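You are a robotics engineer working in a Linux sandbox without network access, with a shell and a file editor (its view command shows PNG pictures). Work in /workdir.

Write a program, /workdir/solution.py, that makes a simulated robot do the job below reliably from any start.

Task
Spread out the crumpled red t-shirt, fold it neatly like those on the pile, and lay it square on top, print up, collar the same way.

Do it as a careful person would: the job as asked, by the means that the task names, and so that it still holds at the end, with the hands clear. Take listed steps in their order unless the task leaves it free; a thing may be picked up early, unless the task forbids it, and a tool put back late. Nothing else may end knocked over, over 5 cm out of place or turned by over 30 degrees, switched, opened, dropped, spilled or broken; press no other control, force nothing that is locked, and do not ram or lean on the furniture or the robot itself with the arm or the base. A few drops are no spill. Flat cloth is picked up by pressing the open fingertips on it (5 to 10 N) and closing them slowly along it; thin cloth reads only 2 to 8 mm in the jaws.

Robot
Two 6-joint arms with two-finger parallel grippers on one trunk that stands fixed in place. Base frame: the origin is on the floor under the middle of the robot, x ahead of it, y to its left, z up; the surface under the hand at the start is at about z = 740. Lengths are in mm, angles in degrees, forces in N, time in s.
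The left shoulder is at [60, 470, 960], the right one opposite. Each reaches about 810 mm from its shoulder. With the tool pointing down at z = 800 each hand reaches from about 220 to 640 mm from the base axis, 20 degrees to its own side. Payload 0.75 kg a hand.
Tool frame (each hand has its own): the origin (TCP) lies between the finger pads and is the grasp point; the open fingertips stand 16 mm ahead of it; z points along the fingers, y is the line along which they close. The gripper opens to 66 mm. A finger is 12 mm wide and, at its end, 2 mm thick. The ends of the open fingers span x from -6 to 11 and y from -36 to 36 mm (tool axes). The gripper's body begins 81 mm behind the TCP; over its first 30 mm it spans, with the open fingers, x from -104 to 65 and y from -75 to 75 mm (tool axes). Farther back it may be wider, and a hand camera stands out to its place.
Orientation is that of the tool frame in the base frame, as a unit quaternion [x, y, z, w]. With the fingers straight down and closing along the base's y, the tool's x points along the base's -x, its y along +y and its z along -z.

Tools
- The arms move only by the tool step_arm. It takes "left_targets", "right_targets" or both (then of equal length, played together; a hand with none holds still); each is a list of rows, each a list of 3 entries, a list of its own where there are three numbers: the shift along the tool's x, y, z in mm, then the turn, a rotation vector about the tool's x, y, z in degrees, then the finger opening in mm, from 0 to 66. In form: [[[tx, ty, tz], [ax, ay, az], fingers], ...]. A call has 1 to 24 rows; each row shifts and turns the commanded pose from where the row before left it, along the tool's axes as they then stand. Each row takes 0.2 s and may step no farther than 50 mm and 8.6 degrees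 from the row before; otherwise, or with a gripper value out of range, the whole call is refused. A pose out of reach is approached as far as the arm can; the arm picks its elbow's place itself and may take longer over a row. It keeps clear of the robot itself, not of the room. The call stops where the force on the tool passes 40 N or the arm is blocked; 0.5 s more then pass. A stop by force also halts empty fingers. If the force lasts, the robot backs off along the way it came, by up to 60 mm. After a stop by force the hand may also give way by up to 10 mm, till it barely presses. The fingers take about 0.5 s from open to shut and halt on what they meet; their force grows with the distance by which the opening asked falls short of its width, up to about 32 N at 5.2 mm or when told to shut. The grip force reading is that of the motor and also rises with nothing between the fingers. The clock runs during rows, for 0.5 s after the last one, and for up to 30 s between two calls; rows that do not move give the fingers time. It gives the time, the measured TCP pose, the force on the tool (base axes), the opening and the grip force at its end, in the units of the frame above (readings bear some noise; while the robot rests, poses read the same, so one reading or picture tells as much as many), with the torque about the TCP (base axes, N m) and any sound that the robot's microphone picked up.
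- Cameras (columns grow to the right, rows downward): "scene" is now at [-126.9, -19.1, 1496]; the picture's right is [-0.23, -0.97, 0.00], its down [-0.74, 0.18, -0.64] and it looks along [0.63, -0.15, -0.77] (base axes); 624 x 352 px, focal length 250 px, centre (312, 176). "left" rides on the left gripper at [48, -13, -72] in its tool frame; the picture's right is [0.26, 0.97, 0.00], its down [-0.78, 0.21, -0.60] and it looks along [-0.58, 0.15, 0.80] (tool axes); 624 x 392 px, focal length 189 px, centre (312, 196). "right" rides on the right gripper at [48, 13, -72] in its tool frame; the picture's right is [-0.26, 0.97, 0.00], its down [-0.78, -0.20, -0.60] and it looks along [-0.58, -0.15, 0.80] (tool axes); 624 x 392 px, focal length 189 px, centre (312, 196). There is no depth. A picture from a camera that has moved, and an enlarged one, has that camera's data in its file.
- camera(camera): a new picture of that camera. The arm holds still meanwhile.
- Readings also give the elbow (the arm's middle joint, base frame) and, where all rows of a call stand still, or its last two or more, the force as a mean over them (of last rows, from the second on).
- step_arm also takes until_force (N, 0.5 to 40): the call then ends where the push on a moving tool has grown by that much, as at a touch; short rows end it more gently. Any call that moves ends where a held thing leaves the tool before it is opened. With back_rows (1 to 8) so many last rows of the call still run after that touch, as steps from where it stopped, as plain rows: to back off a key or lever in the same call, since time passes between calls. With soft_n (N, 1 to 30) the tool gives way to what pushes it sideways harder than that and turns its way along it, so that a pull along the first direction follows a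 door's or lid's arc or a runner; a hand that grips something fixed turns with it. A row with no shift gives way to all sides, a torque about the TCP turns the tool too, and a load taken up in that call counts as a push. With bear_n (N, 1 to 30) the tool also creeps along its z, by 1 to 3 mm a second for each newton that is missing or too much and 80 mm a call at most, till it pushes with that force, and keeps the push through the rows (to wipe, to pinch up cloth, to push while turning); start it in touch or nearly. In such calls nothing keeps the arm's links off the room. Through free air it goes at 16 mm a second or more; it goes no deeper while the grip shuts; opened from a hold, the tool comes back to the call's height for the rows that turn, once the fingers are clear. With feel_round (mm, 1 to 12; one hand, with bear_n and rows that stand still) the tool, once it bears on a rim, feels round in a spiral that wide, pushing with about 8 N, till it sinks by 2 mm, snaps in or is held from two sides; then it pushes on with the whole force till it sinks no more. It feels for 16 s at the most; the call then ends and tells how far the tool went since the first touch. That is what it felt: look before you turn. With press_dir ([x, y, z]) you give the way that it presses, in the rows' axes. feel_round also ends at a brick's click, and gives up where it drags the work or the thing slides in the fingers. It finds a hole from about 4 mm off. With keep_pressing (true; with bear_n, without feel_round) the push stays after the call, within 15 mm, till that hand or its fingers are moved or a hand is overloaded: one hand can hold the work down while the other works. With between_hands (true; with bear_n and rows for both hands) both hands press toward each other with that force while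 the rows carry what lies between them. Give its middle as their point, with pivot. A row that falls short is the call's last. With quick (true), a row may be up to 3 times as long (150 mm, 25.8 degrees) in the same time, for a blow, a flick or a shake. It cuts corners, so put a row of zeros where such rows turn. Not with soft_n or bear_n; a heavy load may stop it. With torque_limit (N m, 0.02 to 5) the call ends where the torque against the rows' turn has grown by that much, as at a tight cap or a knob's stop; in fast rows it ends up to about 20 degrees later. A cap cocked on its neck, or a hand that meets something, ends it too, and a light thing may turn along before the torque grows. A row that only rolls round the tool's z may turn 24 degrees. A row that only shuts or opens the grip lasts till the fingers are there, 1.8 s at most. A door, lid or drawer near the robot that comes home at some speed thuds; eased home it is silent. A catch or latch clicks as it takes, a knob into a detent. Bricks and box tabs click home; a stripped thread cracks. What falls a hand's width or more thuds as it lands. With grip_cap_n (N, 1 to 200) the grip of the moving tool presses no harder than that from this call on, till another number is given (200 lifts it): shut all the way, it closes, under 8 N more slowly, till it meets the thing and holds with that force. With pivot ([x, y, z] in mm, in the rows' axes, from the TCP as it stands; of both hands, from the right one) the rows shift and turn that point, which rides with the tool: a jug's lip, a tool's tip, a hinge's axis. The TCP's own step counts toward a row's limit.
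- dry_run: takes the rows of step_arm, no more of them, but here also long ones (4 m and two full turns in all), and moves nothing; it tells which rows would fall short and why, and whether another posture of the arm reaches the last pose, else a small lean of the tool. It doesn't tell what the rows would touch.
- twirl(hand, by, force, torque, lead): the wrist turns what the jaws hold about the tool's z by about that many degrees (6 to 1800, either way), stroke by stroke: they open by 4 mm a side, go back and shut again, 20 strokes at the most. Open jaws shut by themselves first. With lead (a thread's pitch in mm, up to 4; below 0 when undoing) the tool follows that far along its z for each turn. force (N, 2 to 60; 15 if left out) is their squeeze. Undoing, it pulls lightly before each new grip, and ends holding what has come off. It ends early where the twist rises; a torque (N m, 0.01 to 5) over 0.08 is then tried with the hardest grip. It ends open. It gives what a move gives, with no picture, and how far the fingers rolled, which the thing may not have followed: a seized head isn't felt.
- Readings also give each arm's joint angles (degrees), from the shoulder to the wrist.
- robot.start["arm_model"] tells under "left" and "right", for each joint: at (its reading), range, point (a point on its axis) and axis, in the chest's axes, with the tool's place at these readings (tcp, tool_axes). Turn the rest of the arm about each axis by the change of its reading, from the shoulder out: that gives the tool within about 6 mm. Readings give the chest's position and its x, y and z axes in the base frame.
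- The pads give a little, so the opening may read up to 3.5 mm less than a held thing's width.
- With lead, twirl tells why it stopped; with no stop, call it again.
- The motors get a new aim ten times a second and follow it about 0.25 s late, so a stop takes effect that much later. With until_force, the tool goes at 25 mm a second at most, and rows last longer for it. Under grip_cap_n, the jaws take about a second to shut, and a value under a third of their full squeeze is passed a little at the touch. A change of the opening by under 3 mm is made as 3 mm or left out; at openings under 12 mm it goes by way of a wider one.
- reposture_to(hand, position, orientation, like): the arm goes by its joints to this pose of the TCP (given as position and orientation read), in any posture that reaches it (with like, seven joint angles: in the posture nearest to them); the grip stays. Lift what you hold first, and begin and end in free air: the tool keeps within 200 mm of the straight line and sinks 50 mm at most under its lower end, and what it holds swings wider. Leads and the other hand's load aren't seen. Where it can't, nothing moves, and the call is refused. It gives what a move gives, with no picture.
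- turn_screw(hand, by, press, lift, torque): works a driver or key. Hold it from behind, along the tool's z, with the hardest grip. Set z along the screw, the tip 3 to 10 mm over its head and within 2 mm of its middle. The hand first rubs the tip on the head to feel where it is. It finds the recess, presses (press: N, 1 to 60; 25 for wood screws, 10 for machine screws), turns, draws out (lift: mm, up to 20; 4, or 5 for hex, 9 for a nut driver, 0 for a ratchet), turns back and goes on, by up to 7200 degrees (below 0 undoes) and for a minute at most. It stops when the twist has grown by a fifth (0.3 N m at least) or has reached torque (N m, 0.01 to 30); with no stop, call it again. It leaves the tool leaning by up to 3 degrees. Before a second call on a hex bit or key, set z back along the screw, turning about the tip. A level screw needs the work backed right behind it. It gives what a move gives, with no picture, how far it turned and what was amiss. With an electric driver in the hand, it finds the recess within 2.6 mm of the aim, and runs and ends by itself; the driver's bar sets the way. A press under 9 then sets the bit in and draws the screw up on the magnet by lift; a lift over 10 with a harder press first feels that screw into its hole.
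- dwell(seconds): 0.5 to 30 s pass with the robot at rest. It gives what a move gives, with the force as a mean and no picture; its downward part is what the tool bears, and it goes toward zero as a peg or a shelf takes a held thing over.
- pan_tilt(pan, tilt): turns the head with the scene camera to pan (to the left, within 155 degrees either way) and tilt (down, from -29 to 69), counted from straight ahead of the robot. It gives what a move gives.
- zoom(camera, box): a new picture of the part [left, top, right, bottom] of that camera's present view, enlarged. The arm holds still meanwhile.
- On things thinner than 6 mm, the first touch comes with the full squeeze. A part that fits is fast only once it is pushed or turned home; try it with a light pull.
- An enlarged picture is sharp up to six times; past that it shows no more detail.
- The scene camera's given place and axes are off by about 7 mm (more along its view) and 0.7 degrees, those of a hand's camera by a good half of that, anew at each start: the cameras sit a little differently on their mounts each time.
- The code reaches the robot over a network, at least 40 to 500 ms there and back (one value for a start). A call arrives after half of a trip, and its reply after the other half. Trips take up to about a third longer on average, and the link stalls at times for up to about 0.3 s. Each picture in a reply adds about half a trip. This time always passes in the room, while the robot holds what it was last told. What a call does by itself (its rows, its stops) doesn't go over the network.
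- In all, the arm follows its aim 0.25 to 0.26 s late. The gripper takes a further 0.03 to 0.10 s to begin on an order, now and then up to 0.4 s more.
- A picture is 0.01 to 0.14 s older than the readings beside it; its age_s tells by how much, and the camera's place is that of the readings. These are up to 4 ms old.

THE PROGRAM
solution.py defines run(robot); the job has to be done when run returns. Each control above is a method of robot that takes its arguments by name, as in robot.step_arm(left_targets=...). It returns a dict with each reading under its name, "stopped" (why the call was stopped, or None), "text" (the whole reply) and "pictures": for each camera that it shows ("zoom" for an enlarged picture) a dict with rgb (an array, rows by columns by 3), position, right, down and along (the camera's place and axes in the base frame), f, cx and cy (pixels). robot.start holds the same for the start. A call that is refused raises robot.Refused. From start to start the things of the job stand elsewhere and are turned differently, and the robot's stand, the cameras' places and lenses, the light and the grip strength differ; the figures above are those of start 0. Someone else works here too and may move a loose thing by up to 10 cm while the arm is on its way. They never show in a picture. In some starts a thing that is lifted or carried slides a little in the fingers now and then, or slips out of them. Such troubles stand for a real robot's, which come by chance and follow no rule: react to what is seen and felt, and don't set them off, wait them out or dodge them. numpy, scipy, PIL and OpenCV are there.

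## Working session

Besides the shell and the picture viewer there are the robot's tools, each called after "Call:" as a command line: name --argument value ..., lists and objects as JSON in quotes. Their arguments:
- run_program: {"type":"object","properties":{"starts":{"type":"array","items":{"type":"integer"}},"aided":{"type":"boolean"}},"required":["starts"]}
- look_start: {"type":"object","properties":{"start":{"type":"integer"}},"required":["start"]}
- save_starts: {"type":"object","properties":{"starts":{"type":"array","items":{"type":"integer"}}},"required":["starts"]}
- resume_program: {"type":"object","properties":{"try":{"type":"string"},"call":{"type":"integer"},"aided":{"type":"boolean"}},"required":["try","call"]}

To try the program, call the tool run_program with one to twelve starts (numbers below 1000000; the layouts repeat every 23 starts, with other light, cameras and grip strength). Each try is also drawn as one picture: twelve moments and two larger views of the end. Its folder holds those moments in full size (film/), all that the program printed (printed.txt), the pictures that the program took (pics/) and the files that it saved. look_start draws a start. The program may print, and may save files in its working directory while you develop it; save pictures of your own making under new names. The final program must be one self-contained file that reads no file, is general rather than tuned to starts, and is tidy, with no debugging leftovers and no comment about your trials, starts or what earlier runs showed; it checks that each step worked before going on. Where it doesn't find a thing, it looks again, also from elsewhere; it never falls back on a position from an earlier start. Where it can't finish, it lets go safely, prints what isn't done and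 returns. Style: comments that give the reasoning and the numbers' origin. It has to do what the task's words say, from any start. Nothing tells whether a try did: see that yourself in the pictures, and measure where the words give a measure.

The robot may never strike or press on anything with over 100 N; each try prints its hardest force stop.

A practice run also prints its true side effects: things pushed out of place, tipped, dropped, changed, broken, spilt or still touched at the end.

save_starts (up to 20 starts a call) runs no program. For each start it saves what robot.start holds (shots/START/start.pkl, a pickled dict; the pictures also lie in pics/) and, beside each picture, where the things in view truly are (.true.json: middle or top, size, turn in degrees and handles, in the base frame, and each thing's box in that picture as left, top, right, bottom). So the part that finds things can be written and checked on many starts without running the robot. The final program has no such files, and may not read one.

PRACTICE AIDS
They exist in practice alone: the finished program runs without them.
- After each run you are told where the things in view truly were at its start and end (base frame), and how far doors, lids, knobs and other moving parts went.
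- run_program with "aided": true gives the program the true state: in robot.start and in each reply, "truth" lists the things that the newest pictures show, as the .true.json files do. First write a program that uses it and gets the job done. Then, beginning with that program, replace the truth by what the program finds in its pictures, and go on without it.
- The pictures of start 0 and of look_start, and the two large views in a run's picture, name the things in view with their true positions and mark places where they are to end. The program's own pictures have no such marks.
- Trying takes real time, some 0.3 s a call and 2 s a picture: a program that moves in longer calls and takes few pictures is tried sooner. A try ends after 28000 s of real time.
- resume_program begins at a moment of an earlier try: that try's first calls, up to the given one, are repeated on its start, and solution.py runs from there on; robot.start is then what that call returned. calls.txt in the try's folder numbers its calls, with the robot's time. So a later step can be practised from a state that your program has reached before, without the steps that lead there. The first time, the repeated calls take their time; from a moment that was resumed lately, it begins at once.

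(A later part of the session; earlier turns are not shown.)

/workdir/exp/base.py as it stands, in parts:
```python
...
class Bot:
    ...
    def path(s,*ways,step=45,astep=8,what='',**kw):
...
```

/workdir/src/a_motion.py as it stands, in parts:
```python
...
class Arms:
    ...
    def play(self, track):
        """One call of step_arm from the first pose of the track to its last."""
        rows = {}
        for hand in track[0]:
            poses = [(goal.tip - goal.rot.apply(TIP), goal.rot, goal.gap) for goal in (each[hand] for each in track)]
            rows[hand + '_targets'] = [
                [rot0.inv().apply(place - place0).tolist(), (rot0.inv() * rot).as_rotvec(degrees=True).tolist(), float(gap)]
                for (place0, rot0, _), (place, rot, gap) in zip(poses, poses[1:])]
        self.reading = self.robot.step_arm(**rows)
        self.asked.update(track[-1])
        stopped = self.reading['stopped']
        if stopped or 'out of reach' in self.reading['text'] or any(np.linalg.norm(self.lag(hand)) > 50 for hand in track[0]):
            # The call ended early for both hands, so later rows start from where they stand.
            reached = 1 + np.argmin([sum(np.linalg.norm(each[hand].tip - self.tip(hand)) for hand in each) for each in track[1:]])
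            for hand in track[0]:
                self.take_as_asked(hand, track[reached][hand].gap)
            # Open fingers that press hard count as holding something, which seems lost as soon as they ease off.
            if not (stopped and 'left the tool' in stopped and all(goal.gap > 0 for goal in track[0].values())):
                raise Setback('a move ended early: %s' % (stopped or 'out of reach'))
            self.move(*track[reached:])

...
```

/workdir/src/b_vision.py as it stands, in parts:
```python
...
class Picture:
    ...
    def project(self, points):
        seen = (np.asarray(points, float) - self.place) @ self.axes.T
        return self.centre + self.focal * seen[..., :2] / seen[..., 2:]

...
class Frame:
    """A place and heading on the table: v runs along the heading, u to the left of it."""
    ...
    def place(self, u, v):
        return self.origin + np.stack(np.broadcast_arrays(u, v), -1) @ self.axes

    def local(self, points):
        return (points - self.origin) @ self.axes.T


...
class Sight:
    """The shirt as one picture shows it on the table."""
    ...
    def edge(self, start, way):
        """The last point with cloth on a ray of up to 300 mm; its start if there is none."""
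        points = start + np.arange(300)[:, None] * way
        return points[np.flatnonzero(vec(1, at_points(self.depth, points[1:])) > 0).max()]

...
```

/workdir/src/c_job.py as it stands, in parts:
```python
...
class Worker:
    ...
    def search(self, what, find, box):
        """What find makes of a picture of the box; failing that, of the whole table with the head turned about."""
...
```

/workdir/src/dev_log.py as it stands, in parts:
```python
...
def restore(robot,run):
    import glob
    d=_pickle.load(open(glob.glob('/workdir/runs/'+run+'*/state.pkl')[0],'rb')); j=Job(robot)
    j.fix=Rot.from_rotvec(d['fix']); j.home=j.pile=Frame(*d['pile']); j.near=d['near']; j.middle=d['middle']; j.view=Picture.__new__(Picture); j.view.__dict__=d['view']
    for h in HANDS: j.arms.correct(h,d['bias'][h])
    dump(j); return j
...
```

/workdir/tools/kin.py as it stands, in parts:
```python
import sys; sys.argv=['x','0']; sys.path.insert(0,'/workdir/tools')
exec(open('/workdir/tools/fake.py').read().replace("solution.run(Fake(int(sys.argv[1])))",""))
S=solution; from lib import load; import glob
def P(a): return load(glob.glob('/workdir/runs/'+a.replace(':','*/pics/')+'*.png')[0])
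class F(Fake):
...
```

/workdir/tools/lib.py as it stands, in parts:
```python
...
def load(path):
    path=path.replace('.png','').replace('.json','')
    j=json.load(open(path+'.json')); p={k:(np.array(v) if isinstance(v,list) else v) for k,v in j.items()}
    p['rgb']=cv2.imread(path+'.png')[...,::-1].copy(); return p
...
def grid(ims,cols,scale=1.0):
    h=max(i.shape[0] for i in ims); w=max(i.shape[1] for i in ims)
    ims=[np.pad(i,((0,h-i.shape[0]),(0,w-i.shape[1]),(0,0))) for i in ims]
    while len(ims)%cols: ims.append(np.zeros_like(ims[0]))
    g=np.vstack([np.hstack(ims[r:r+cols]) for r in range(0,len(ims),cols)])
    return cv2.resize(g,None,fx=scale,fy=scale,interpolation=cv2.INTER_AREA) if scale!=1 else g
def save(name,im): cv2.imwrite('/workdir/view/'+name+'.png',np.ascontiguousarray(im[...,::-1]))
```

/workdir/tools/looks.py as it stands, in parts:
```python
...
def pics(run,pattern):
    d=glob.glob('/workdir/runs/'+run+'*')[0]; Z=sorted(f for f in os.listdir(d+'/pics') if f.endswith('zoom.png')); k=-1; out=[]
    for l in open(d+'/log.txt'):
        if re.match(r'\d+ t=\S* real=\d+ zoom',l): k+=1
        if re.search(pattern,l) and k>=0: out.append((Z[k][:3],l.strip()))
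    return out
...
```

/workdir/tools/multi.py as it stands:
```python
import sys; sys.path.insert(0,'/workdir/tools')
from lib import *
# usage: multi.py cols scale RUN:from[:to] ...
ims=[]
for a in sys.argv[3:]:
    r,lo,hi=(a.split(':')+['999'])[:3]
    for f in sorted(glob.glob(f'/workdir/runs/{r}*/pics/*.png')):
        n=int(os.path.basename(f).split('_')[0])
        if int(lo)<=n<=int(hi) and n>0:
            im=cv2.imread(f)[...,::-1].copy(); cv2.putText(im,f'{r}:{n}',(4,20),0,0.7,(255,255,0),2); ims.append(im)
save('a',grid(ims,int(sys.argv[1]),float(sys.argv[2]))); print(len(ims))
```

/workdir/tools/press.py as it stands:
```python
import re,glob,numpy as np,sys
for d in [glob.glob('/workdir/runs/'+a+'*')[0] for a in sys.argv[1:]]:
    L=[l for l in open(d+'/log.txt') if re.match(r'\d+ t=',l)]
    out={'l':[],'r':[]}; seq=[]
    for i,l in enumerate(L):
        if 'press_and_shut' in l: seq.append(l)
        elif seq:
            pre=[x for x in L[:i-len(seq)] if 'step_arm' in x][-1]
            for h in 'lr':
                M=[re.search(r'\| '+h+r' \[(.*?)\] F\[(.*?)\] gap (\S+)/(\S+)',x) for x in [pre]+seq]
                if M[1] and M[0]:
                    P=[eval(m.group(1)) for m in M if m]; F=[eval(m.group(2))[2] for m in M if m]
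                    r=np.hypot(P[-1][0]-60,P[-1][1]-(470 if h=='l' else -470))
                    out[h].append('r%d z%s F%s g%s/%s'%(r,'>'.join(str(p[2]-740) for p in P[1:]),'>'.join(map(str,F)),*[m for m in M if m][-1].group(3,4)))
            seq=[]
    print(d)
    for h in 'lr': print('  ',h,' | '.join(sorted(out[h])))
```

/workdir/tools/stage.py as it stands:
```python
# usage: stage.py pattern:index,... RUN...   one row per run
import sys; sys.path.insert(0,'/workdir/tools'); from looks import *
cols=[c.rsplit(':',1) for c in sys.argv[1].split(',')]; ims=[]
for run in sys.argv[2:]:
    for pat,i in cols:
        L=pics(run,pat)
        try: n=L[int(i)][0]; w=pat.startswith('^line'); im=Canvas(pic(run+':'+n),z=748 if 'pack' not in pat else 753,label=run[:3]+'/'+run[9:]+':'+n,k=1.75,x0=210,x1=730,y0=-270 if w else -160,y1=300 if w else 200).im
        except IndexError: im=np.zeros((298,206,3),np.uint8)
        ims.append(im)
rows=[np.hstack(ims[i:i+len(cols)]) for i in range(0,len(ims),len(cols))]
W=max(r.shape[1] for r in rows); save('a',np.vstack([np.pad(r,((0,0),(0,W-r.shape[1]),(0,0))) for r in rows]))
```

```bash
cd /workdir; for r in 045_start14 045_start13; do d=$(ls -d runs/${r}*); grep -v "truth\|^[0-9]* t=\|chain\|widths\|green" $d/log.txt | cut -c1-210 | head -60; done; python tools/stage.py '^line:-1,^strip:0,^strip:1,^strip:-1,^packet:0' 045_start14 045_start13
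```

```text
calibrated 4 [0.13 0.4  0.11] {'left': array([-12.,   1.,   0.]), 'right': array([12., -3.,  0.])}
pile at [ 455. -328.] 2
pile [ 455.47918183 -328.29921575] 1.5 near 276.0
pile at [ 455. -328.] 2
spread None area 0.36 print 0.0
span 433.748299300533 sag 63.19456513534715 slack 24.5521996302813
span 455.84527896778616 sag 53.116263495749536 slack 16.504649438005327
spread {'left': array([348.,  48.]), 'right': array([ 531., -147.])} area 0.67 print 0.0
spread {'left': array([311., 145.]), 'right': array([ 309., -126.])} area 0.96 print 0.0
line [689.  34.] -176.5 shown [437. 313. 315. 223.] amiss [-15.9   3.5  -5.6  -7.4]
line [689.  35.] -176.4 shown [435. 314. 315. 223.] amiss [-16.    3.6  -5.7  -6.8]
fold at -97.50391953022536 199.18758331078095 more 31.00783906045072
    !! None ['left hand out of reach, approached as far as the arm can: row 4 (row 4: the arm would meet the other arm; short by 4.0 mm and 1.0 degrees)']
SETBACK fold_sleeves a move ended early: out of reach
SETBACK fold_sleeves the shirt does not lie flat
pile at [ 455. -329.] 2
spread None area 0.74 print 0.0
span 386.89665132328645 sag 57.18483214847902 slack 22.539042518047932
span 407.18178958952956 sag 48.12311625228449 slack 15.166587354281742
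spread {'left': array([338.,  59.]), 'right': array([ 527., -141.])} area 0.69 print 0.0
spread {'left': array([292., 179.]), 'right': array([285., -99.])} area 1.01 print 0.0
line [680.  55.] -178.0 shown [440. 315. 321. 227.] amiss [10.4  2.  -0.8 -4. ]
line [680.  55.] -178.0 shown [440. 315. 321. 227.] amiss [10.4  2.  -0.7 -4.1]
fold at -73.15467187851506 208.82188013342534 more -10.0
fold at -72.32733593925751 83.50000000000003 more -10.0
strip [671.  48.] -178.0 length 433.0 top 84.0 all 140.0
hem left 134.92196281143387 67.89686298836928
SETBACK tuck_hem the fingers get no hold of the cloth
strip [669.  48.] -178.0 length 431.0 top 84.0 all 145.0
hem left 144.76152578235764 75.54535704549043
    !! stopped in row 5 (left hand): the held thing left the tool; the commanded pose is now the measured one ['stopped in row 5 (left hand): the held thing left the tool; the commanded pose is now the measured
SETBACK tuck_hem a move ended early: stopped in row 5 (left hand): the held thing left the tool; the commanded pose is now the measured one
strip [671.  48.] -178.0 length 433.0 top 84.0 all 140.0
hem left 121.20675045732351 76.37583403924924
strip [671.  48.] -178.0 length 433.0 top 84.0 all 140.0
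hem right 140.2437011693446 53.37883867381207
strip [687.  48.] -178.0 length 449.0 top 84.0 all 95.0
hem left 84.19164443613866 63.63767254202665
hem right 95.35533435936422 79.85132128027313
strip [687.  48.] -178.0 length 449.0 top 85.0 all 95.0
demand the sides are not folded in neatly True
length back 81.32095690343937 hem [553.4403092   50.83677003] end [537.37386175  50.2812872 ] heading 1.9801607714484533 1.9801607714484533
packet [478.  53.] -4.5 [177. 207.] out 19.197105553251262 print 3264.0
demand the packet is not neat False
pile at [ 455. -329.] 3
calibrated 4 [-0.18  0.19 -0.14] {'left': array([ 8., -3.,  0.]), 'right': array([-8.,  4.,  0.])}
pile at [ 365. -333.] 2
pile [ 364.5558296  -333.03781693] 1.5 near 224.0
pile at [ 364. -333.] 2
spread None area 0.34 print 0.0
span 410.82477304095084 sag 50.7393589622784 slack 16.710985424736094
span 425.8646599232133 sag 45.910083705086436 slack 13.198157281161167
spread {'left': array([388.,  18.]), 'right': array([ 565., -146.])} area 0.57 print 0.0
spread {'left': array([276., 149.]), 'right': array([ 310., -125.])} area 0.97 print 0.0
line [668.  58.] -172.8 shown [423. 316. 316. 214.] amiss [-5.4  7.2 -6.  -1.9]
line [670.  57.] -173.0 shown [423. 316. 316. 215.] amiss [-4.9  7.  -5.9 -1.2]
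fold at -91.99999999999997 175.5 more 19.999999999999943
fold at -86.99999999999999 103.24617331083357 more 36.49234662166714
strip [653.  60.] -173.0 length 420.0 top 92.0 all 122.0
hem left 121.95799159382662 27.96127934835731
strip [651.  57.] -173.0 length 417.0 top 89.0 all 111.0
hem right 111.197448231188 22.70424986523994
strip [648.  55.] -173.0 length 414.0 top 87.0 all 89.0
hem left 88.40188760340286 70.00834987437021
hem right 78.79818103561126 70.37854861689446
strip [648.  55.] -173.0 length 414.0 top 88.0 all 88.0
demand the sides are not folded in neatly True
length back 43.19473733002246 hem [578.34002869  48.29779753] end [589.25811002  49.63776026] heading 6.996851053190056 6.996851053190056
packet [520.  35.] 14.5 [184. 218.] out 3.173117332557254 print 3768.0
demand the packet is not neat True
pile at [ 364. -333.] 2
pile at [ 354. -216.] 8
packet [520.  35.] 14.5 [184. 218.] out 3.607479363248004 print 3752.0
demand the packet is not neat True
tail 144.73278994092897 grip [554.04286915  43.75252525] span 107.58259546608113
    !! stopped in row 3 (right hand): the force on the tool passed its limit at 40 N (the readings are from after the stop); the commanded pose is now the measured one ['stopped in row 3 (right hand): the force
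SETBACK lay_on_pile a move ended early: stopped in row 3 (right hand): the force on the tool passed its limit at 40 N (the readings are from after the stop); the commanded pose is now the measured one
packet [519.  34.] 14.0 [184. 220.] out 2.888249081267375 print 3900.0
demand the packet is not neat True
pile at [ 354. -216.] 7
packet [519.  34.] 14.0 [184. 219.] out 2.939274538238891 print 3940.0
demand the packet is not neat True
tail 143.5051444691631 grip [551.8954389   42.17938338] span 107.89765478008499
    !! stopped in row 4 (right hand): the force on the tool passed its limit at 40 N (the readings are from after the stop); the commanded pose is now the measured one ['stopped in row 4 (right hand): the force
SETBACK lay_on_pile a move ended early: stopped in row 4 (right hand): the force on the tool passed its limit at 40 N (the readings are from after the stop); the commanded pose is now the measured one
packet [518.  33.] 13.0 [185. 220.] out 4.201381711705892 print 3816.0
demand the packet is not neat True
pile at [ 354. -216.] 7
packet [518.  33.] 13.0 [185. 220.] out 4.349926017611168 print 3820.0
demand the packet is not neat True
tail 143.46062229090617 grip [550.79102534  40.56797256] span 109.13266103667999
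    !! stopped in row 3 (right hand): the force on the tool passed its limit at 40 N (the readings are from after the stop); the commanded pose is now the measured one ['stopped in row 3 (right hand): the force
SETBACK lay_on_pile a move ended early: stopped in row 3 (right hand): the force on the tool passed its limit at 40 N (the readings are from after the stop); the commanded pose is now the measured one
packet [517.  32.] 12.5 [185. 220.] out 4.93573948677647 print 3756.0
demand the packet is not neat True
pile at [ 354. -216.] 7
packet [517.  32.] 12.5 [186. 220.] out 4.935739486776498 print 3772.0
demand the packet is not neat True
tail 143.39006443403355 grip [550.01793036  39.74810168] span 109.69431839681965
    !! stopped in row 3 (right hand): the force on the tool passed its limit at 40 N (the readings are from after the stop); the commanded pose is now the measured one ['stopped in row 3 (right hand): the force
SETBACK lay_on_pile a move ended early: stopped in row 3 (right hand): the force on the tool passed its limit at 40 N (the readings are from after the stop); the commanded pose is now the measured one
packet [518.  33.] 12.5 [186. 220.] out 4.513251953385364 print 3756.0
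demand the packet is not neat True
pile at [ 354. -216.] 7
packet [518.  32.] 12.5 [186. 220.] out 4.734780100451388 print 3808.0
```

View /workdir/view/a.png

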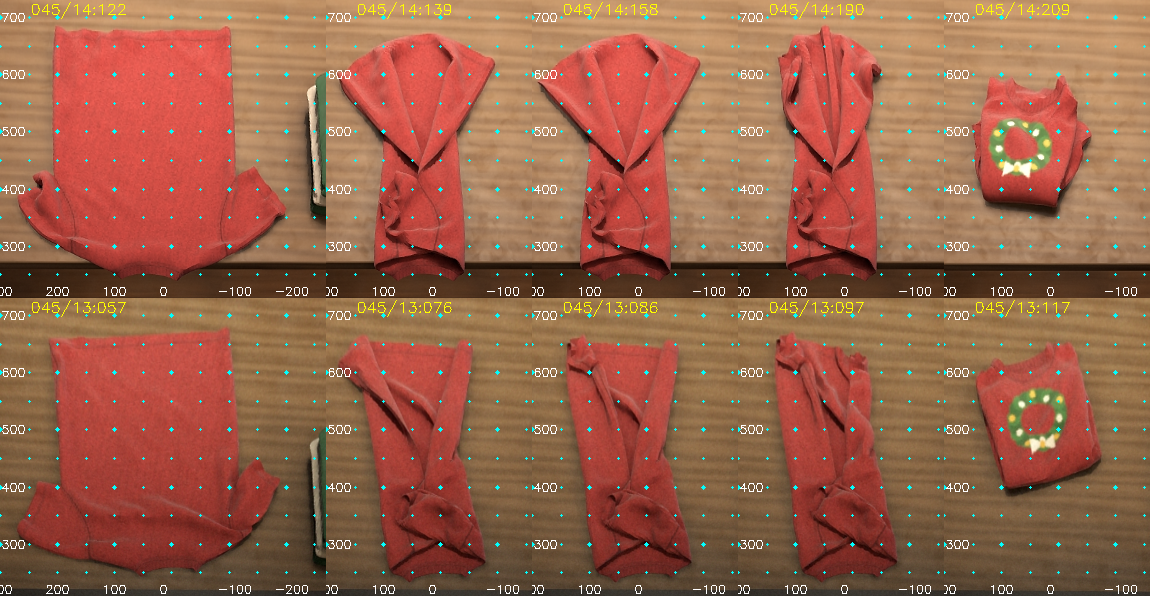

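```bash
cd /workdir && awk '/^tail/{f=1} f' runs/045_start13/log.txt | grep -v "truth\|zoom" | head -16 | cut -c1-230; echo; awk '/pinch<fold_sleeves/{f=1} f' runs/045_start14/log.txt | grep -v "truth\|zoom" | head -9 | cut -c1-200; echo;  awk '/^hem left/{f=1} f' runs/045_start14/log.txt | grep -v "truth\|zoom" | head -24 | cut -c1-150
cat > tools/tips.py <<'E'
# usage: tips.py pattern RUN... : crops round each hand's read tip (yellow) and corrected tip (cyan) in pictures whose log line matches
import sys; sys.path.insert(0,'/workdir/tools'); from vis import *
import re
ims=[]
for run in sys.argv[2:]:
    d=glob.glob('/workdir/runs/'+run+'*')[0]; Z=sorted(f for f in os.listdir(d+'/pics') if f.endswith('zoom.png')); k=-1; tips={}; last=''
    bias=pickle.load(open(d+'/state.pkl','rb'))['bias']; seen={}
    for l in open(d+'/log.txt'):
        if ' step_arm ' in l:
            last=l.split()[4]; tips={m[0]:np.array(eval(m[1]),float) for m in re.findall(r'\| (l|r) (\[[^]]*\])',l)}
        if re.match(r'\d+ t=\S* real=\d+ zoom',l):
            k+=1
            if re.search(sys.argv[1],last) and seen.get(last,0)<(2 if 'calib' in last else 1):
                seen[last]=seen.get(last,0)+1; p=pic(run+':'+Z[k][:3])
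                for h,t in tips.items():
                    a,b=p.project(t),p.project(t+bias['left' if h=='l' else 'right']); K=2.4; R=40
                    M=np.array([[K,0,R*K-K*(a[0]-.5)],[0,K,R*K-K*(a[1]-.5)]]); im=cv2.warpAffine(p.rgb,M,(int(2*R*K),)*2,flags=cv2.INTER_CUBIC); im=(255*(im/255.)**.55).astype(np.uint8)
                    cv2.circle(im,(int(R*K),int(R*K)),3,(255,255,0),-1); cv2.circle(im,tuple((R*K+K*(b-a)).astype(int).tolist()),3,(0,255,255),-1)
                    cv2.putText(im,run[9:]+h+' '+last[:22],(2,12),0,.4,(255,255,255),1); ims.append(im)
save('a',grid(ims,6))
E
python tools/tips.py 'calibrate|pinch<(fold_sl|fold_in|lay_)' 045_start13 045_start14
```

```text
tail 144.73278994092897 grip [554.04286915  43.75252525] span 107.58259546608113
103 t=165.0 real=6 step_arm pinch<lay_on_pile | l [528, 117, 804] F[-7, 5, 3] gap 65.5/0 w[9, 18, 42] | r [580, -29, 806] F[-10, -7, 2] gap 65.9/0 w[21, 60, 12]
105 t=166.8 real=16 step_arm press_and_shut<pinch | l [528, 115, 761] F[-4, 2, 4] gap 65.1/0 w[12, 13, 39] | r [582, -27, 764] F[-4, -2, 2] gap 65.7/0 w[26, 47, 5]
    !! stopped in row 3 (right hand): the force on the tool passed its limit at 40 N (the readings are from after the stop); the commanded pose is now the measured one ['stopped in row 3 (right hand): the force on the tool passed 
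SETBACK lay_on_pile a move ended early: stopped in row 3 (right hand): the force on the tool passed its limit at 40 N (the readings are from after the stop); the commanded pose is now the measured one
106 t=172.9 real=72 step_arm let_go<set_down | l [528, 115, 761] F[3, -2, 1] gap 30.2/0 w[13, 13, 39] | r [581, -28, 763] F[3, 1, 0] gap 27.9/0 w[26, 47, 6]
107 t=176.6 real=12 step_arm step_aside<let_go | l [295, 471, 977] F[8, -1, 1] gap 40.3/0 w[1, 76, -1] | r [312, -474, 977] F[8, 0, 1] gap 39.9/0 w[2, 76, -3]
packet [519.  34.] 14.0 [184. 220.] out 2.888249081267375 print 3900.0
demand the packet is not neat True
pile at [ 354. -216.] 7
packet [519.  34.] 14.0 [184. 219.] out 2.939274538238891 print 3940.0
demand the packet is not neat True
tail 143.5051444691631 grip [551.8954389   42.17938338] span 107.89765478008499
111 t=180.4 real=3 step_arm pinch<lay_on_pile | l [527, 115, 804] F[-7, 5, 2] gap 65.9/0 w[8, 18, 43] | r [577, -34, 809] F[-12, -8, 2] gap 65.9/0 w[22, 56, 11]
113 t=181.8 real=3 step_arm press_and_shut<pinch | l [528, 113, 762] F[-6, 5, 7] gap 65.9/0 w[13, 12, 39] | r [582, -25, 763] F[0, -2, 10] gap 65.9/0 w[26, 45, 5]
114 t=183.2 real=32 step_arm press_and_shut<pinch | l [531, 108, 754] F[6, -5, 0] gap 32.5/0 w[11, 11, 41] | r [584, -23, 759] F[-7, -4, -1] gap 30.0/0 w[28, 42, 4]

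49 t=77.6 real=2 step_arm pinch<fold_sleeves | l [398, 238, 792] F[2, -1, 4] gap 40.1/0 w[0, 48, 38] | r [374, -182, 793] F[2, 2, 3] gap 39.8/0 w[1, 50, 38]
51 t=79.3 real=3 step_arm press_and_shut<pinch | l [393, 241, 744] F[2, 0, 5] gap 40.1/0 w[0, 40, 38] | r [369, -183, 741] F[2, 0, 6] gap 39.8/0 w[1, 42, 38]
52 t=80.2 real=6 step_arm press_and_shut<pinch | l [394, 239, 743] F[2, 0, 12] gap 39.8/0 w[0, 39, 38] | r [370, -183, 741] F[2, -1, 10] gap 40.0/0 w[1, 42, 38]
53 t=82.1 real=18 step_arm press_and_shut<pinch | l [394, 237, 743] F[-1, 1, 15] gap 2.6/26 w[0, 39, 38] | r [370, -178, 741] F[1, 2, 11] gap 4.1/6 w[1, 41, 39]
54 t=85.3 real=26 step_arm carry<turn_over | l [375, -22, 780] F[-10, 18, 2] gap 2.6/26 w[0, 79, 61]
fold at -97.50391953022536 199.18758331078095 more 31.00783906045072
56 t=86.8 real=23 step_arm carry<fold_sleeves | l [381, -53, 768] F[4, 1, 11] gap 2.6/25 w[0, 73, 62]
57 t=88.3 real=19 step_arm wipe_off<fold_sleeves | l [398, -75, 761] F[6, 12, 12] gap 24.5/0 w[0, 63, 62]
    !! None ['left hand out of reach, approached as far as the arm can: row 4 (row 4: the arm would meet the other arm; short by 4.0 mm and 1.0 degrees)']

hem left 134.92196281143387 67.89686298836928
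116 t=188.3 real=4 step_arm pinch<tuck_hem | l [583, 147, 777] F[-15, 10, 2] gap 30.3/0 w[1, 67, 33]
118 t=189.7 real=14 step_arm press_and_shut<pinch | l [608, 155, 747] F[4, -3, 6] gap 30.3/0 w[2, 58, 30]
119 t=191.0 real=20 step_arm press_and_shut<pinch | l [611, 157, 746] F[-16, 8, 10] gap 0.0/19 w[2, 58, 30]
120 t=192.7 real=8 step_arm pinch<tuck_hem | l [582, 141, 777] F[-17, 10, 1] gap 29.9/0 w[1, 68, 33]
121 t=193.7 real=3 step_arm press_and_shut<pinch | l [605, 149, 747] F[5, -4, 6] gap 29.9/0 w[2, 58, 30]
122 t=195.1 real=13 step_arm press_and_shut<pinch | l [607, 151, 745] F[-17, 9, 8] gap 0.0/0 w[2, 58, 30]
123 t=195.9 real=5 step_arm press_and_shut<pinch | l [608, 151, 745] F[-16, 9, 8] gap 0.0/1 w[2, 58, 30]
124 t=196.9 real=7 step_arm press_and_shut<pinch | l [608, 151, 745] F[-15, 8, 7] gap 0.0/1 w[2, 58, 30]
125 t=198.6 real=19 step_arm pinch<tuck_hem | l [580, 133, 776] F[-16, 11, 1] gap 29.9/0 w[1, 69, 34]
126 t=199.9 real=13 step_arm press_and_shut<pinch | l [604, 141, 747] F[10, -6, 12] gap 29.9/0 w[2, 59, 32]
127 t=201.2 real=17 step_arm press_and_shut<pinch | l [604, 144, 746] F[-9, 5, 4] gap 0.0/0 w[2, 60, 31]
128 t=202.2 real=8 step_arm press_and_shut<pinch | l [604, 144, 746] F[-9, 5, 5] gap 0.0/1 w[2, 60, 31]
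129 t=203.1 real=7 step_arm press_and_shut<pinch | l [604, 144, 746] F[-8, 5, 5] gap 0.0/0 w[2, 60, 31]
SETBACK tuck_hem the fingers get no hold of the cloth
130 t=205.1 real=35 step_arm let_go<set_down | l [604, 142, 748] F[-2, -1, 3] gap 29.6/0 w[2, 60, 31] | r [288, -466, 978] F[2, 0, -1] gap 30.4/0 w[1,
131 t=208.6 real=16 step_arm step_aside<let_go | l [300, 456, 965] F[8, -1, 1] gap 40.0/0 w[2, 75, 1] | r [287, -467, 976] F[6, -1, 2] gap 39.4/0 w[1,
   widths [(20, -71, 88), (75, -145, 130), (130, -102, 98), (185, -61, 70), (240, -65, 74), (295, -73, 78), (350, -81, 78), (405, -81, 78)]
strip [669.  48.] -178.0 length 431.0 top 84.0 all 145.0
hem left 144.76152578235764 75.54535704549043
133 t=212.1 real=4 step_arm pinch<tuck_hem | l [580, 158, 777] F[-18, 10, 1] gap 29.9/0 w[2, 73, 31]
135 t=213.6 real=4 step_arm press_and_shut<pinch | l [599, 165, 746] F[2, -2, 7] gap 29.9/0 w[2, 64, 30]
136 t=215.4 real=13 step_arm press_and_shut<pinch | l [601, 166, 745] F[-2, 1, 8] gap 1.5/3 w[2, 63, 30]
137 t=216.3 real=5 step_arm press_and_shut<pinch | l [601, 166, 745] F[-1, 1, 9] gap 1.7/2 w[2, 63, 30]
```

View /workdir/view/a.png

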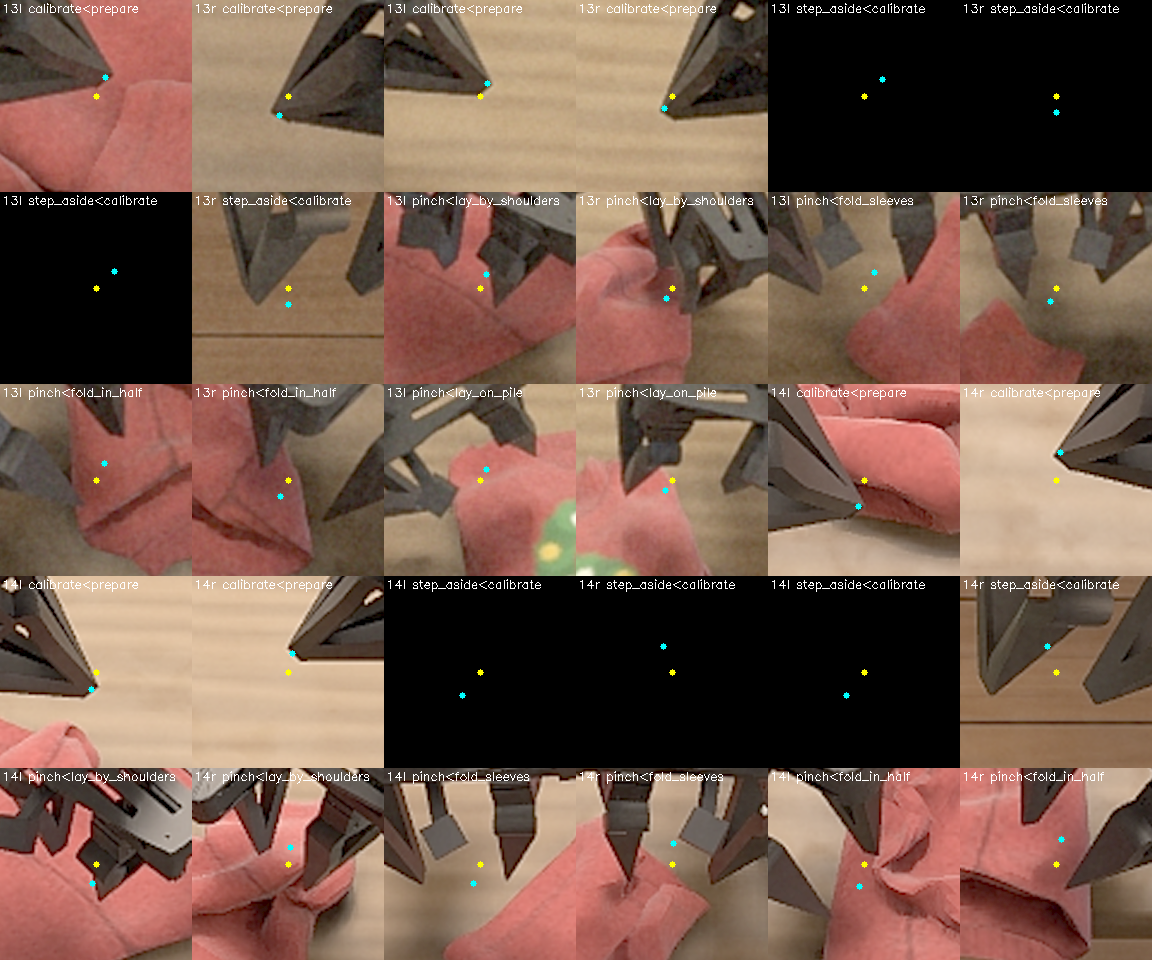

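```bash
cd /workdir
grep -l "bear_n" exp/*.py runs/*/solution.py | head -20; grep -h "bear_n" exp/*.py runs/*/solution.py | sort | uniq -c | cut -c1-220 | head; python tools/press.py 045_start14 045_start13 | head -60
```

```text
exp/e2.py
runs/005_start0/solution.py
runs/006_start0/solution.py
runs/006_start1/solution.py
runs/006_start2/solution.py
runs/007_start0/solution.py
runs/008_start0/solution.py
      6         s.still(h,[gap]*3+list(np.linspace(gap,0,8))+[0]*2,bear_n=bear,press_dir=s.rot(h).inv().apply([0,0,-1]).tolist())
      4     b.still('left',[35,35,25,15,5,0,0],bear_n=6,press_dir=R.inv().apply([0,0,-1]).tolist())
/workdir/runs/045_start14
   l r405 z4>4 F3>11>12 g3.2/26 | r407 z4>3>3 F4>5>12>15 g2.6/26 | r452 z16>11>10>10>9 F3>3>6>9>9>12 g4.1/12 | r481 z4>3 F3>7>9 g1.9/26 | r504 z4>4>4>4 F4>8>15>17>16 g6.6/5 | r520 z4>4>4>4 F3>10>9>9>10 g4.8/4 | r621 z6>5>5>5 F1>7>8>9>10 g1.9/3 | r633 z7>6 F2>6>10 g0.0/19 | r634 z7>5>5>5 F1>6>8>8>7 g0.0/1 | r634 z7>6>6>6 F1>12>4>5>5 g0.0/0 | r634 z8>5>5 F1>3>15>6 g3.2/5 | r726 z9>9>9 F4>6>6>12 g2.7/27
   r r417 z2>2 F4>6>9 g3.7/5 | r425 z1>1>1 F3>6>10>11 g4.1/6 | r499 z14>6>2>2>2 F3>4>4>6>9>13 g4.4/6 | r583 z2>1>1>1 F2>9>9>9>10 g6.5/3 | r585 z4>4>4>4 F2>8>9>10>10 g6.1/6 | r615 z3>2 F3>10>9 g3.9/7 | r619 z3>2 F3>7>11 g2.4/22 | r677 z9>8 F2>12>7 g2.7/26
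/workdir/runs/045_start13
   l r340 z3>3 F4>6>11 g2.3/33 | r398 z4>4 F3>11>14 g1.9/33 | r438 z15>9>5>6 F3>4>4>8>13 g2.9/33 | r548 z3>3 F3>10>8 g3.6/8 | r587 z21 F3>4 g65.1/0 | r590 z22>18 F2>14>2 g49.1/0 | r591 z22>14 F3>14>-2 g32.3/0 | r592 z22>18 F2>11>-3 g49.4/0 | r592 z22>19 F2>8>1 g50.6/0 | r593 z22>18 F2>10>5 g50.0/0 | r594 z22>14 F2>11>-2 g32.3/0 | r594 z22>14 F2>7>0 g32.5/0 | r595 z21>14 F2>11>-2 g32.3/0 | r617 z4>5 F3>15>6 g2.7/6
   r r467 z15>11>11>12 F3>3>8>9>12 g3.4/33 | r471 z5>4 F4>7>13 g1.1/33 | r578 z6>5 F3>14>10 g1.5/34 | r629 z10>8 F1>10>11 g6.1/7 | r677 z22>17 F2>15>0 g32.8/0 | r680 z22>22 F2>13>5 g62.2/2 | r680 z22>23 F2>5>1 g65.1/0 | r682 z22>23 F1>10>2 g65.3/0 | r682 z22>23 F1>8>0 g65.3/0 | r684 z24 F2>2 g65.7/0 | r686 z22>20 F1>12>2 g49.1/0 | r686 z23>24 F2>8>1 g65.5/0 | r688 z23>19 F2>10>-1 g30.0/0 | r726 z18>15 F4>7>13 g2.5/7
```

```bash
cd /workdir && cat runs/008_start0/printed.txt | head -40 | cut -c1-220; cat runs/008_start0/calls.txt | head -20; grep -n -B8 -A4 "bear_n" runs/008_start0/solution.py | head -60; awk '/^hem left/{f=1} f' runs/045_start14/log.txt | grep "truth" | sed -n '1,14p' | cut -c1-60
```

```text
   pic 1 truth [[402.0, 101.0, 1272.0], [323.0, 99.0, 987.0], [466.0, 107.0, 757.0], [448.0, 27.0, 923.0]] neck [382.0, 135.0, 832.0] open 0.1 top 1278.0
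2 t=21.3 real=14.3 pre | r [257.2, 74.8, 998.5] F[-0.2, -8.6, 1.5] gap 66.0 grip 0.1 
3 t=22.8 real=8.1 in | r [328.5, 102.1, 1001.7] F[-2.9, -9.7, 2.2] gap 66.0 grip 0.2 
   pic 4 truth [[402.0, 101.0, 1272.0], [331.0, 94.0, 987.0], [466.0, 104.0, 757.0], [442.0, 25.0, 923.0]] neck [385.0, 137.0, 832.0] open 0.1 top 1278.0
5 t=24.6 real=10.4 still | r [329.1, 103.4, 1001.2] F[-1.2, -8.5, 1.2] gap 2.4 grip 31.9 
   pic 6 truth [[402.0, 101.0, 1272.0], [336.0, 116.0, 986.0], [463.0, 100.0, 757.0], [440.0, 22.0, 923.0]] neck [387.0, 136.0, 832.0] open 0.09 top 1278.0
7 t=27.3 real=19.9 stretch | l [476.6, 173.1, 1229.3] F[-8.0, 4.7, -8.4] gap 2.3 grip 32.4 | r [477.3, -102.8, 1228.3] F[-7.6, -6.5, -7.6] gap 2.4 grip 31.9 
   pic 8 truth [[477.0, 176.0, 1222.0], [481.0, -103.0, 1214.0], [560.0, -112.0, 861.0], [561.0, 157.0, 875.0]] neck [538.0, 49.0, 800.0] open 0.15 top 1229.0
   pic 9 truth [[477.0, 176.0, 1222.0], [481.0, -103.0, 1214.0], [546.0, -113.0, 859.0], [585.0, 200.0, 886.0]] neck [516.0, 50.0, 798.0] open 0.15 top 1229.0
10 t=29.7 real=22.2 back | l [309.6, 168.8, 1182.6] F[5.1, -6.4, 4.0] gap 2.2 grip 32.2 | r [306.6, -99.9, 1184.8] F[4.7, 10.1, 5.8] gap 2.3 grip 32.3 
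   pic 11 truth [[308.0, 173.0, 1176.0], [307.0, -105.0, 1170.0], [303.0, -138.0, 807.0], [291.0, 188.0, 825.0]] neck [287.0, 50.0, 748.0] open 0.14 top 1178.0
12 t=33.5 real=32.9 lay | l [653.6, 172.1, 775.1] F[-12.5, 5.0, 3.4] gap 2.3 grip 31.9 | r [650.8, -101.9, 771.6] F[-14.0, -7.2, 2.9] gap 2.2 grip 31.6 
   pic 13 truth [[655.0, 176.0, 770.0], [651.0, -99.0, 757.0], [360.0, -154.0, 741.0], [368.0, 204.0, 743.0]] neck [338.0, 57.0, 742.0] open 0.72 top 786.0
14 t=35.6 real=20.1 park | l [656.0, 194.1, 785.1] F[13.0, -5.9, -4.9] gap 40.3 grip 0.0 | r [651.1, -109.1, 764.0] F[4.9, 2.4, -2.7] gap 40.2 grip 0.1 
     ['right hand out of reach, approached as far as the arm can: row 4 (row 4: joint 4, 6 at its end (1 is at the shoulder); short by 35.0 mm and 2.0 degrees)']
   pic 15 truth [[657.0, 185.0, 764.0], [645.0, -91.0, 753.0], [360.0, -154.0, 741.0], [368.0, 204.0, 743.0]] neck [338.0, 57.0, 742.0] open 0.74 top 786.0
1 1.3 s pan_tilt
2 3.8 s step_arm
3 4.0 s camera
4 7.1 s step_arm
5 7.3 s camera
6 8.7 s step_arm
7 11.4 s step_arm
8 14.7 s step_arm
9 15.0 s camera
10 15.3 s zoom
11 18.1 s step_arm
12 18.3 s camera
13 18.7 s zoom
14 19.0 s camera
15 21.3 s step_arm
16 22.8 s step_arm
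17 23.0 s camera
18 24.6 s step_arm
19 24.9 s camera
20 27.3 s step_arm
64-        a=np.clip(u.min(0),0,[623,351]); b=np.clip(u.max(0),1,[624,352])
65-        r=s.robot.zoom(camera='scene',box=[int(a[0]),int(a[1]),int(b[0]),int(b[1])]); s.n+=1; s.tr(r); return r['pictures']['zoom']
66-    def park(s,*hs):
67-        s.path({h:([250,SH[h][1]*1.1,1050],ori(0),66) for h in hs},what='park')
68-    def pinch(s,h,xy,R,gap=40,bear=7):
69-        s.path({h:([xy[0],xy[1],TABLE+80],R,gap)},what='above')
70-        s.path({h:([xy[0],xy[1],TABLE+35],R,gap)},what='near')
71-        s.path({h:([xy[0],xy[1],TABLE-5],R,gap)},step=5,until_force=6,what='touch')
72:        s.still(h,[gap]*3+list(np.linspace(gap,0,8))+[0]*2,bear_n=bear,press_dir=s.rot(h).inv().apply([0,0,-1]).tolist())
73-def run(robot):
74-    b=Bot(robot); b.g['left']=0
75-    b.cam(); p=np.array(b.shirt['own_corners'][1])
76-    R=ori(20,90); z=R.apply([0,0,1])
     truth [[595, 176, 758], [626, -99, 743], [340, 78, 772]
     truth [[595, 176, 758], [626, -99, 743], [340, 78, 772]
     truth [[599, 183, 741], [625, -99, 743], [340, 78, 772]
     truth [[604, 169, 742], [626, -99, 743], [340, 78, 772]
     truth [[592, 185, 747], [626, -99, 743], [340, 78, 772]
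     truth [[596, 187, 745], [625, -99, 743], [340, 78, 772]
     truth [[600, 173, 744], [626, -99, 743], [340, 78, 772]
     truth [[600, 173, 744], [626, -99, 743], [340, 78, 772]
     truth [[600, 173, 744], [626, -99, 743], [340, 78, 772]
     truth [[589, 186, 748], [626, -99, 742], [340, 78, 772]
     truth [[594, 186, 748], [626, -99, 743], [340, 78, 772]
     truth [[596, 174, 748], [626, -99, 743], [340, 78, 772]
     truth [[596, 174, 748], [626, -99, 743], [340, 78, 772]
     truth [[597, 174, 748], [626, -99, 743], [340, 78, 772]
```

```bash
cd /workdir && python tools/multi.py 3 0.68 045_start14:122:176
```

```text
10
```

View /workdir/view/a.png

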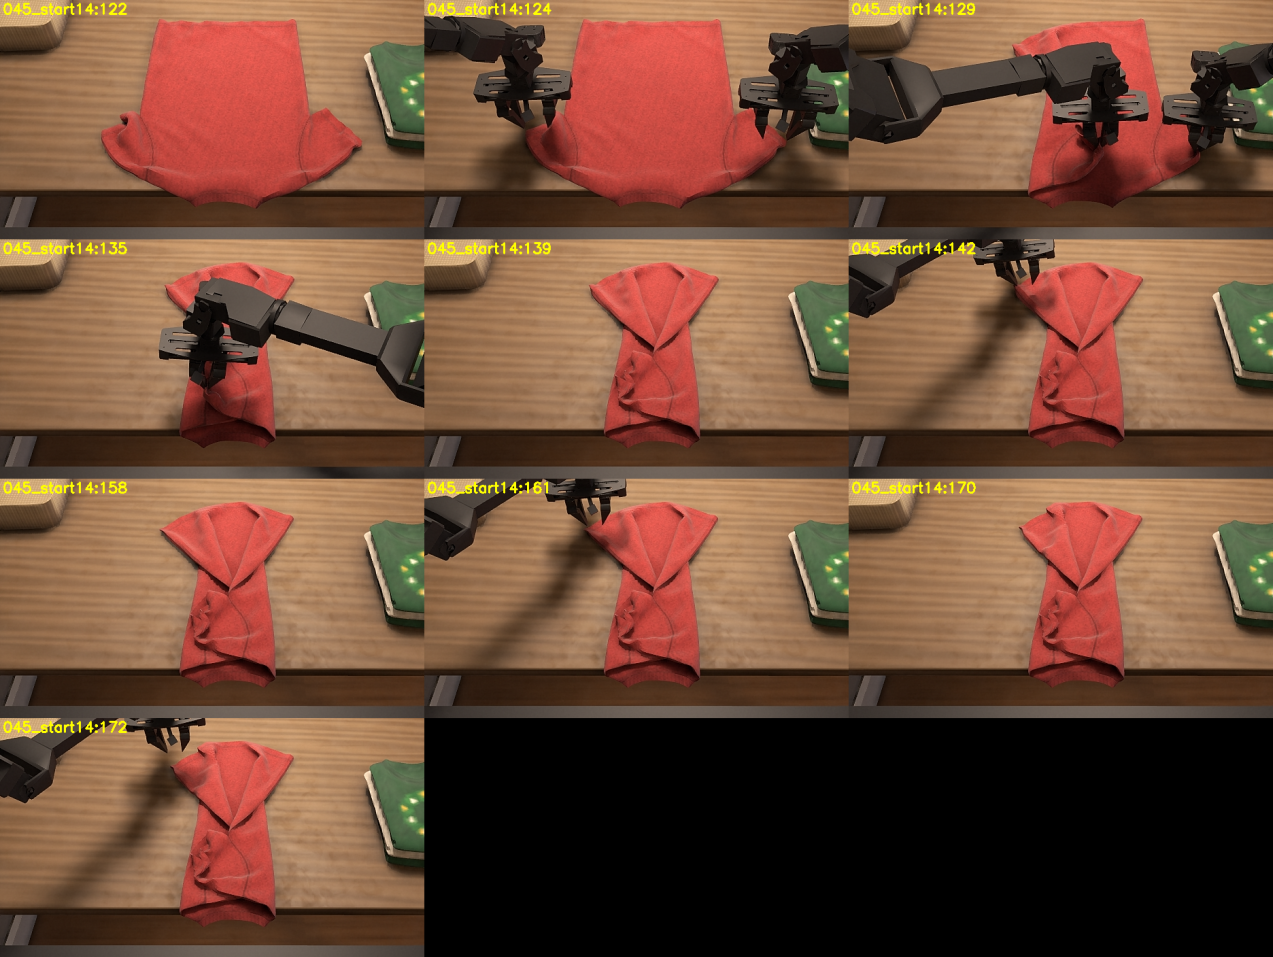

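```bash
cd /workdir && cat > tools/sleeve.py <<'E'
import sys; sys.path.insert(0,'/workdir/tools'); from vis import *
import re
S.LOG=lambda *a:0
vs=(190,210,230,250,280,310,340,370)
print('v',vs)
for run in sys.argv[1:]:
    d=glob.glob('/workdir/runs/'+run+'*')[0]; Z=sorted(f for f in os.listdir(d+'/pics') if f.endswith('zoom.png')); k=-1; n=0; want=False
    for l in open(d+'/log.txt'):
        if re.match(r'\d+ t=\S* real=\d+ zoom',l): k+=1
        if l.startswith('line'):
            m=re.match(r'line \[ *(\S+) +(\S+) *\] (\S+)',l); line=S.Frame([float(m[1]),float(m[2])],float(m[3])); n=0
        if 'truth' in l: T=np.array(eval(l.split('truth')[1].split('neck')[0]))[:,:2]
        if ' step_arm ' in l:
            for m in re.findall(r'\| (l|r) (\[[^]]*\])',l): locals().setdefault('tips',{})[m[0]]=np.array(eval(m[1])[:2],float)
            if 'press_and_shut' in l: P=dict(tips)
        if 'pinch<fold_sleeves' in l: T0=None
        if 'truth' in l and globals().get('T0',1) is None: T0=T
        def w(sign):
            g=S.Sight(pic(run+':'+Z[k][:3]),748); return np.array([round(sign*line.local(g.edge(line.place(0,v),sign*line.axes[0]))[0]) for v in vs])
        if l.startswith('fold at'):
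            h='lr'[n]; sign=(-1,1)[n]; i=[j for j in(2,3) if sign*line.local(T0[j])[0]>0][0]; f=lambda p:(line.local(p)*[sign,1]).round().astype(int)
            print(run[:3],run[9:].rjust(2),h,'tip0',f(T0[i]),'pinch',f(P[h]),'hand',f(tips[h]),'tip',f(T[i]),'glance',w(sign),'more',round(float(l.split()[-1]))); n+=1; want=n==2
        if l.startswith('strip') and want:
            want=False
            for sign in(-1,1):
                i=[j for j in(2,3) if sign*line.local(T0[j])[0]>0][0]; print(' '*42,'end tip',(line.local(T[i])*[sign,1]).round().astype(int),'strip ',w(sign))
E
python tools/sleeve.py 042_start12 043_start7 043_start16 044_start20 044_start0 045_start13 045_start14
```

```text
v (190, 210, 230, 250, 280, 310, 340, 370)
042 12 l tip0 [237 330] pinch [227 303] hand [-27 332] tip [ -6 342] glance [89 88 86 85 86 92 98 94] more 27
042 12 r tip0 [225 353] pinch [218 326] hand [ -4 337] tip [  7 344] glance [  0 107 104 104 104 103 113 111] more 29
                                           end tip [-44 339] strip  [81 80 78 75 68 74 78 75]
                                           end tip [-34 339] strip  [99 93 94 94 94 92 97 99]
043  7 l tip0 [246 330] pinch [232 319] hand [-38 328] tip [-38 342] glance [77 80 80 80 80 81 81 80] more -3
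043  7 r tip0 [230 337] pinch [218 322] hand [-21 337] tip [-20 352] glance [ 0 89 89 91 93 95 96 96] more 8
                                           end tip [-55 327] strip  [79 80 80 80 80 81 79 80]
                                           end tip [-42 345] strip  [93 87 88 90 93 95 96 96]
043 16 l tip0 [248 330] pinch [234 308] hand [-30 332] tip [-37 342] glance [ 0 70 70 71 76 81 82 82] more -3
043 16 r tip0 [230 306] pinch [214 277] hand [-31 319] tip [ -6 321] glance [ 98  98  96  94  96 101 107 107] more 34
                                           end tip [-40 342] strip  [72 72 72 72 78 83 82 84]
                                           end tip [-42 321] strip  [88 80 80 80 83 87 90 91]
044 20 l tip0 [250 330] pinch [227 325] hand [-24 337] tip [-24 345] glance [ 0 79 77 76 76 76 77 75] more -10
044 20 r tip0 [227 319] pinch [210 298] hand [-35 326] tip [-32 344] glance [ 0 74 74 77 81 83 86 88] more -10
                                           end tip [-44 350] strip  [79 77 75 74 72 70 69 67]
                                           end tip [-26 348] strip  [ 86  77  77  80  87  93  98 102]
044  0 l tip0 [182 328] pinch [187 339] hand [  8 358] tip [ 12 341] glance [ 0  0  0  0  0 80 78 79] more -7
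044  0 r tip0 [237 336] pinch [222 317] hand [-21 331] tip [-12 344] glance [ 0 93 92 93 92 93 92 90] more -7
                                           end tip [ 10 343] strip  [80 81 79 78 79 78 78 77]
                                           end tip [-45 336] strip  [93 93 92 93 92 93 92 90]
045 13 l tip0 [250 336] pinch [237 321] hand [-31 333] tip [-25 348] glance [93 94 94 93 92 94 94 93] more 20
045 13 r tip0 [186 300] pinch [194 273] hand [-34 319] tip [  5 311] glance [  0  81  79  82  84  89 100 103] more 36
                                           end tip [-60 339] strip  [87 86 86 85 84 86 87 85]
                                           end tip [-33 319] strip  [69 60 64 70 72 75 80 85]
045 14 l tip0 [230 306] pinch [220 282] hand [-37 317] tip [-24 334] glance [79 85 84 81 83 91 95 99] more 31
045 14 l tip0 [219 295] pinch [201 275] hand [-50 337] tip [-46 348] glance [ 0 55 56 58 63 66 72 74] more -10
045 14 r tip0 [242 330] pinch [218 333] hand [-29 347] tip [-23 340] glance [ 0  0 75 79 80 83 84 83] more -10
                                           end tip [-63 348] strip  [54 55 56 58 61 66 71 74]
                                           end tip [-35 339] strip  [77 78 80 79 82 84 84 85]
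```

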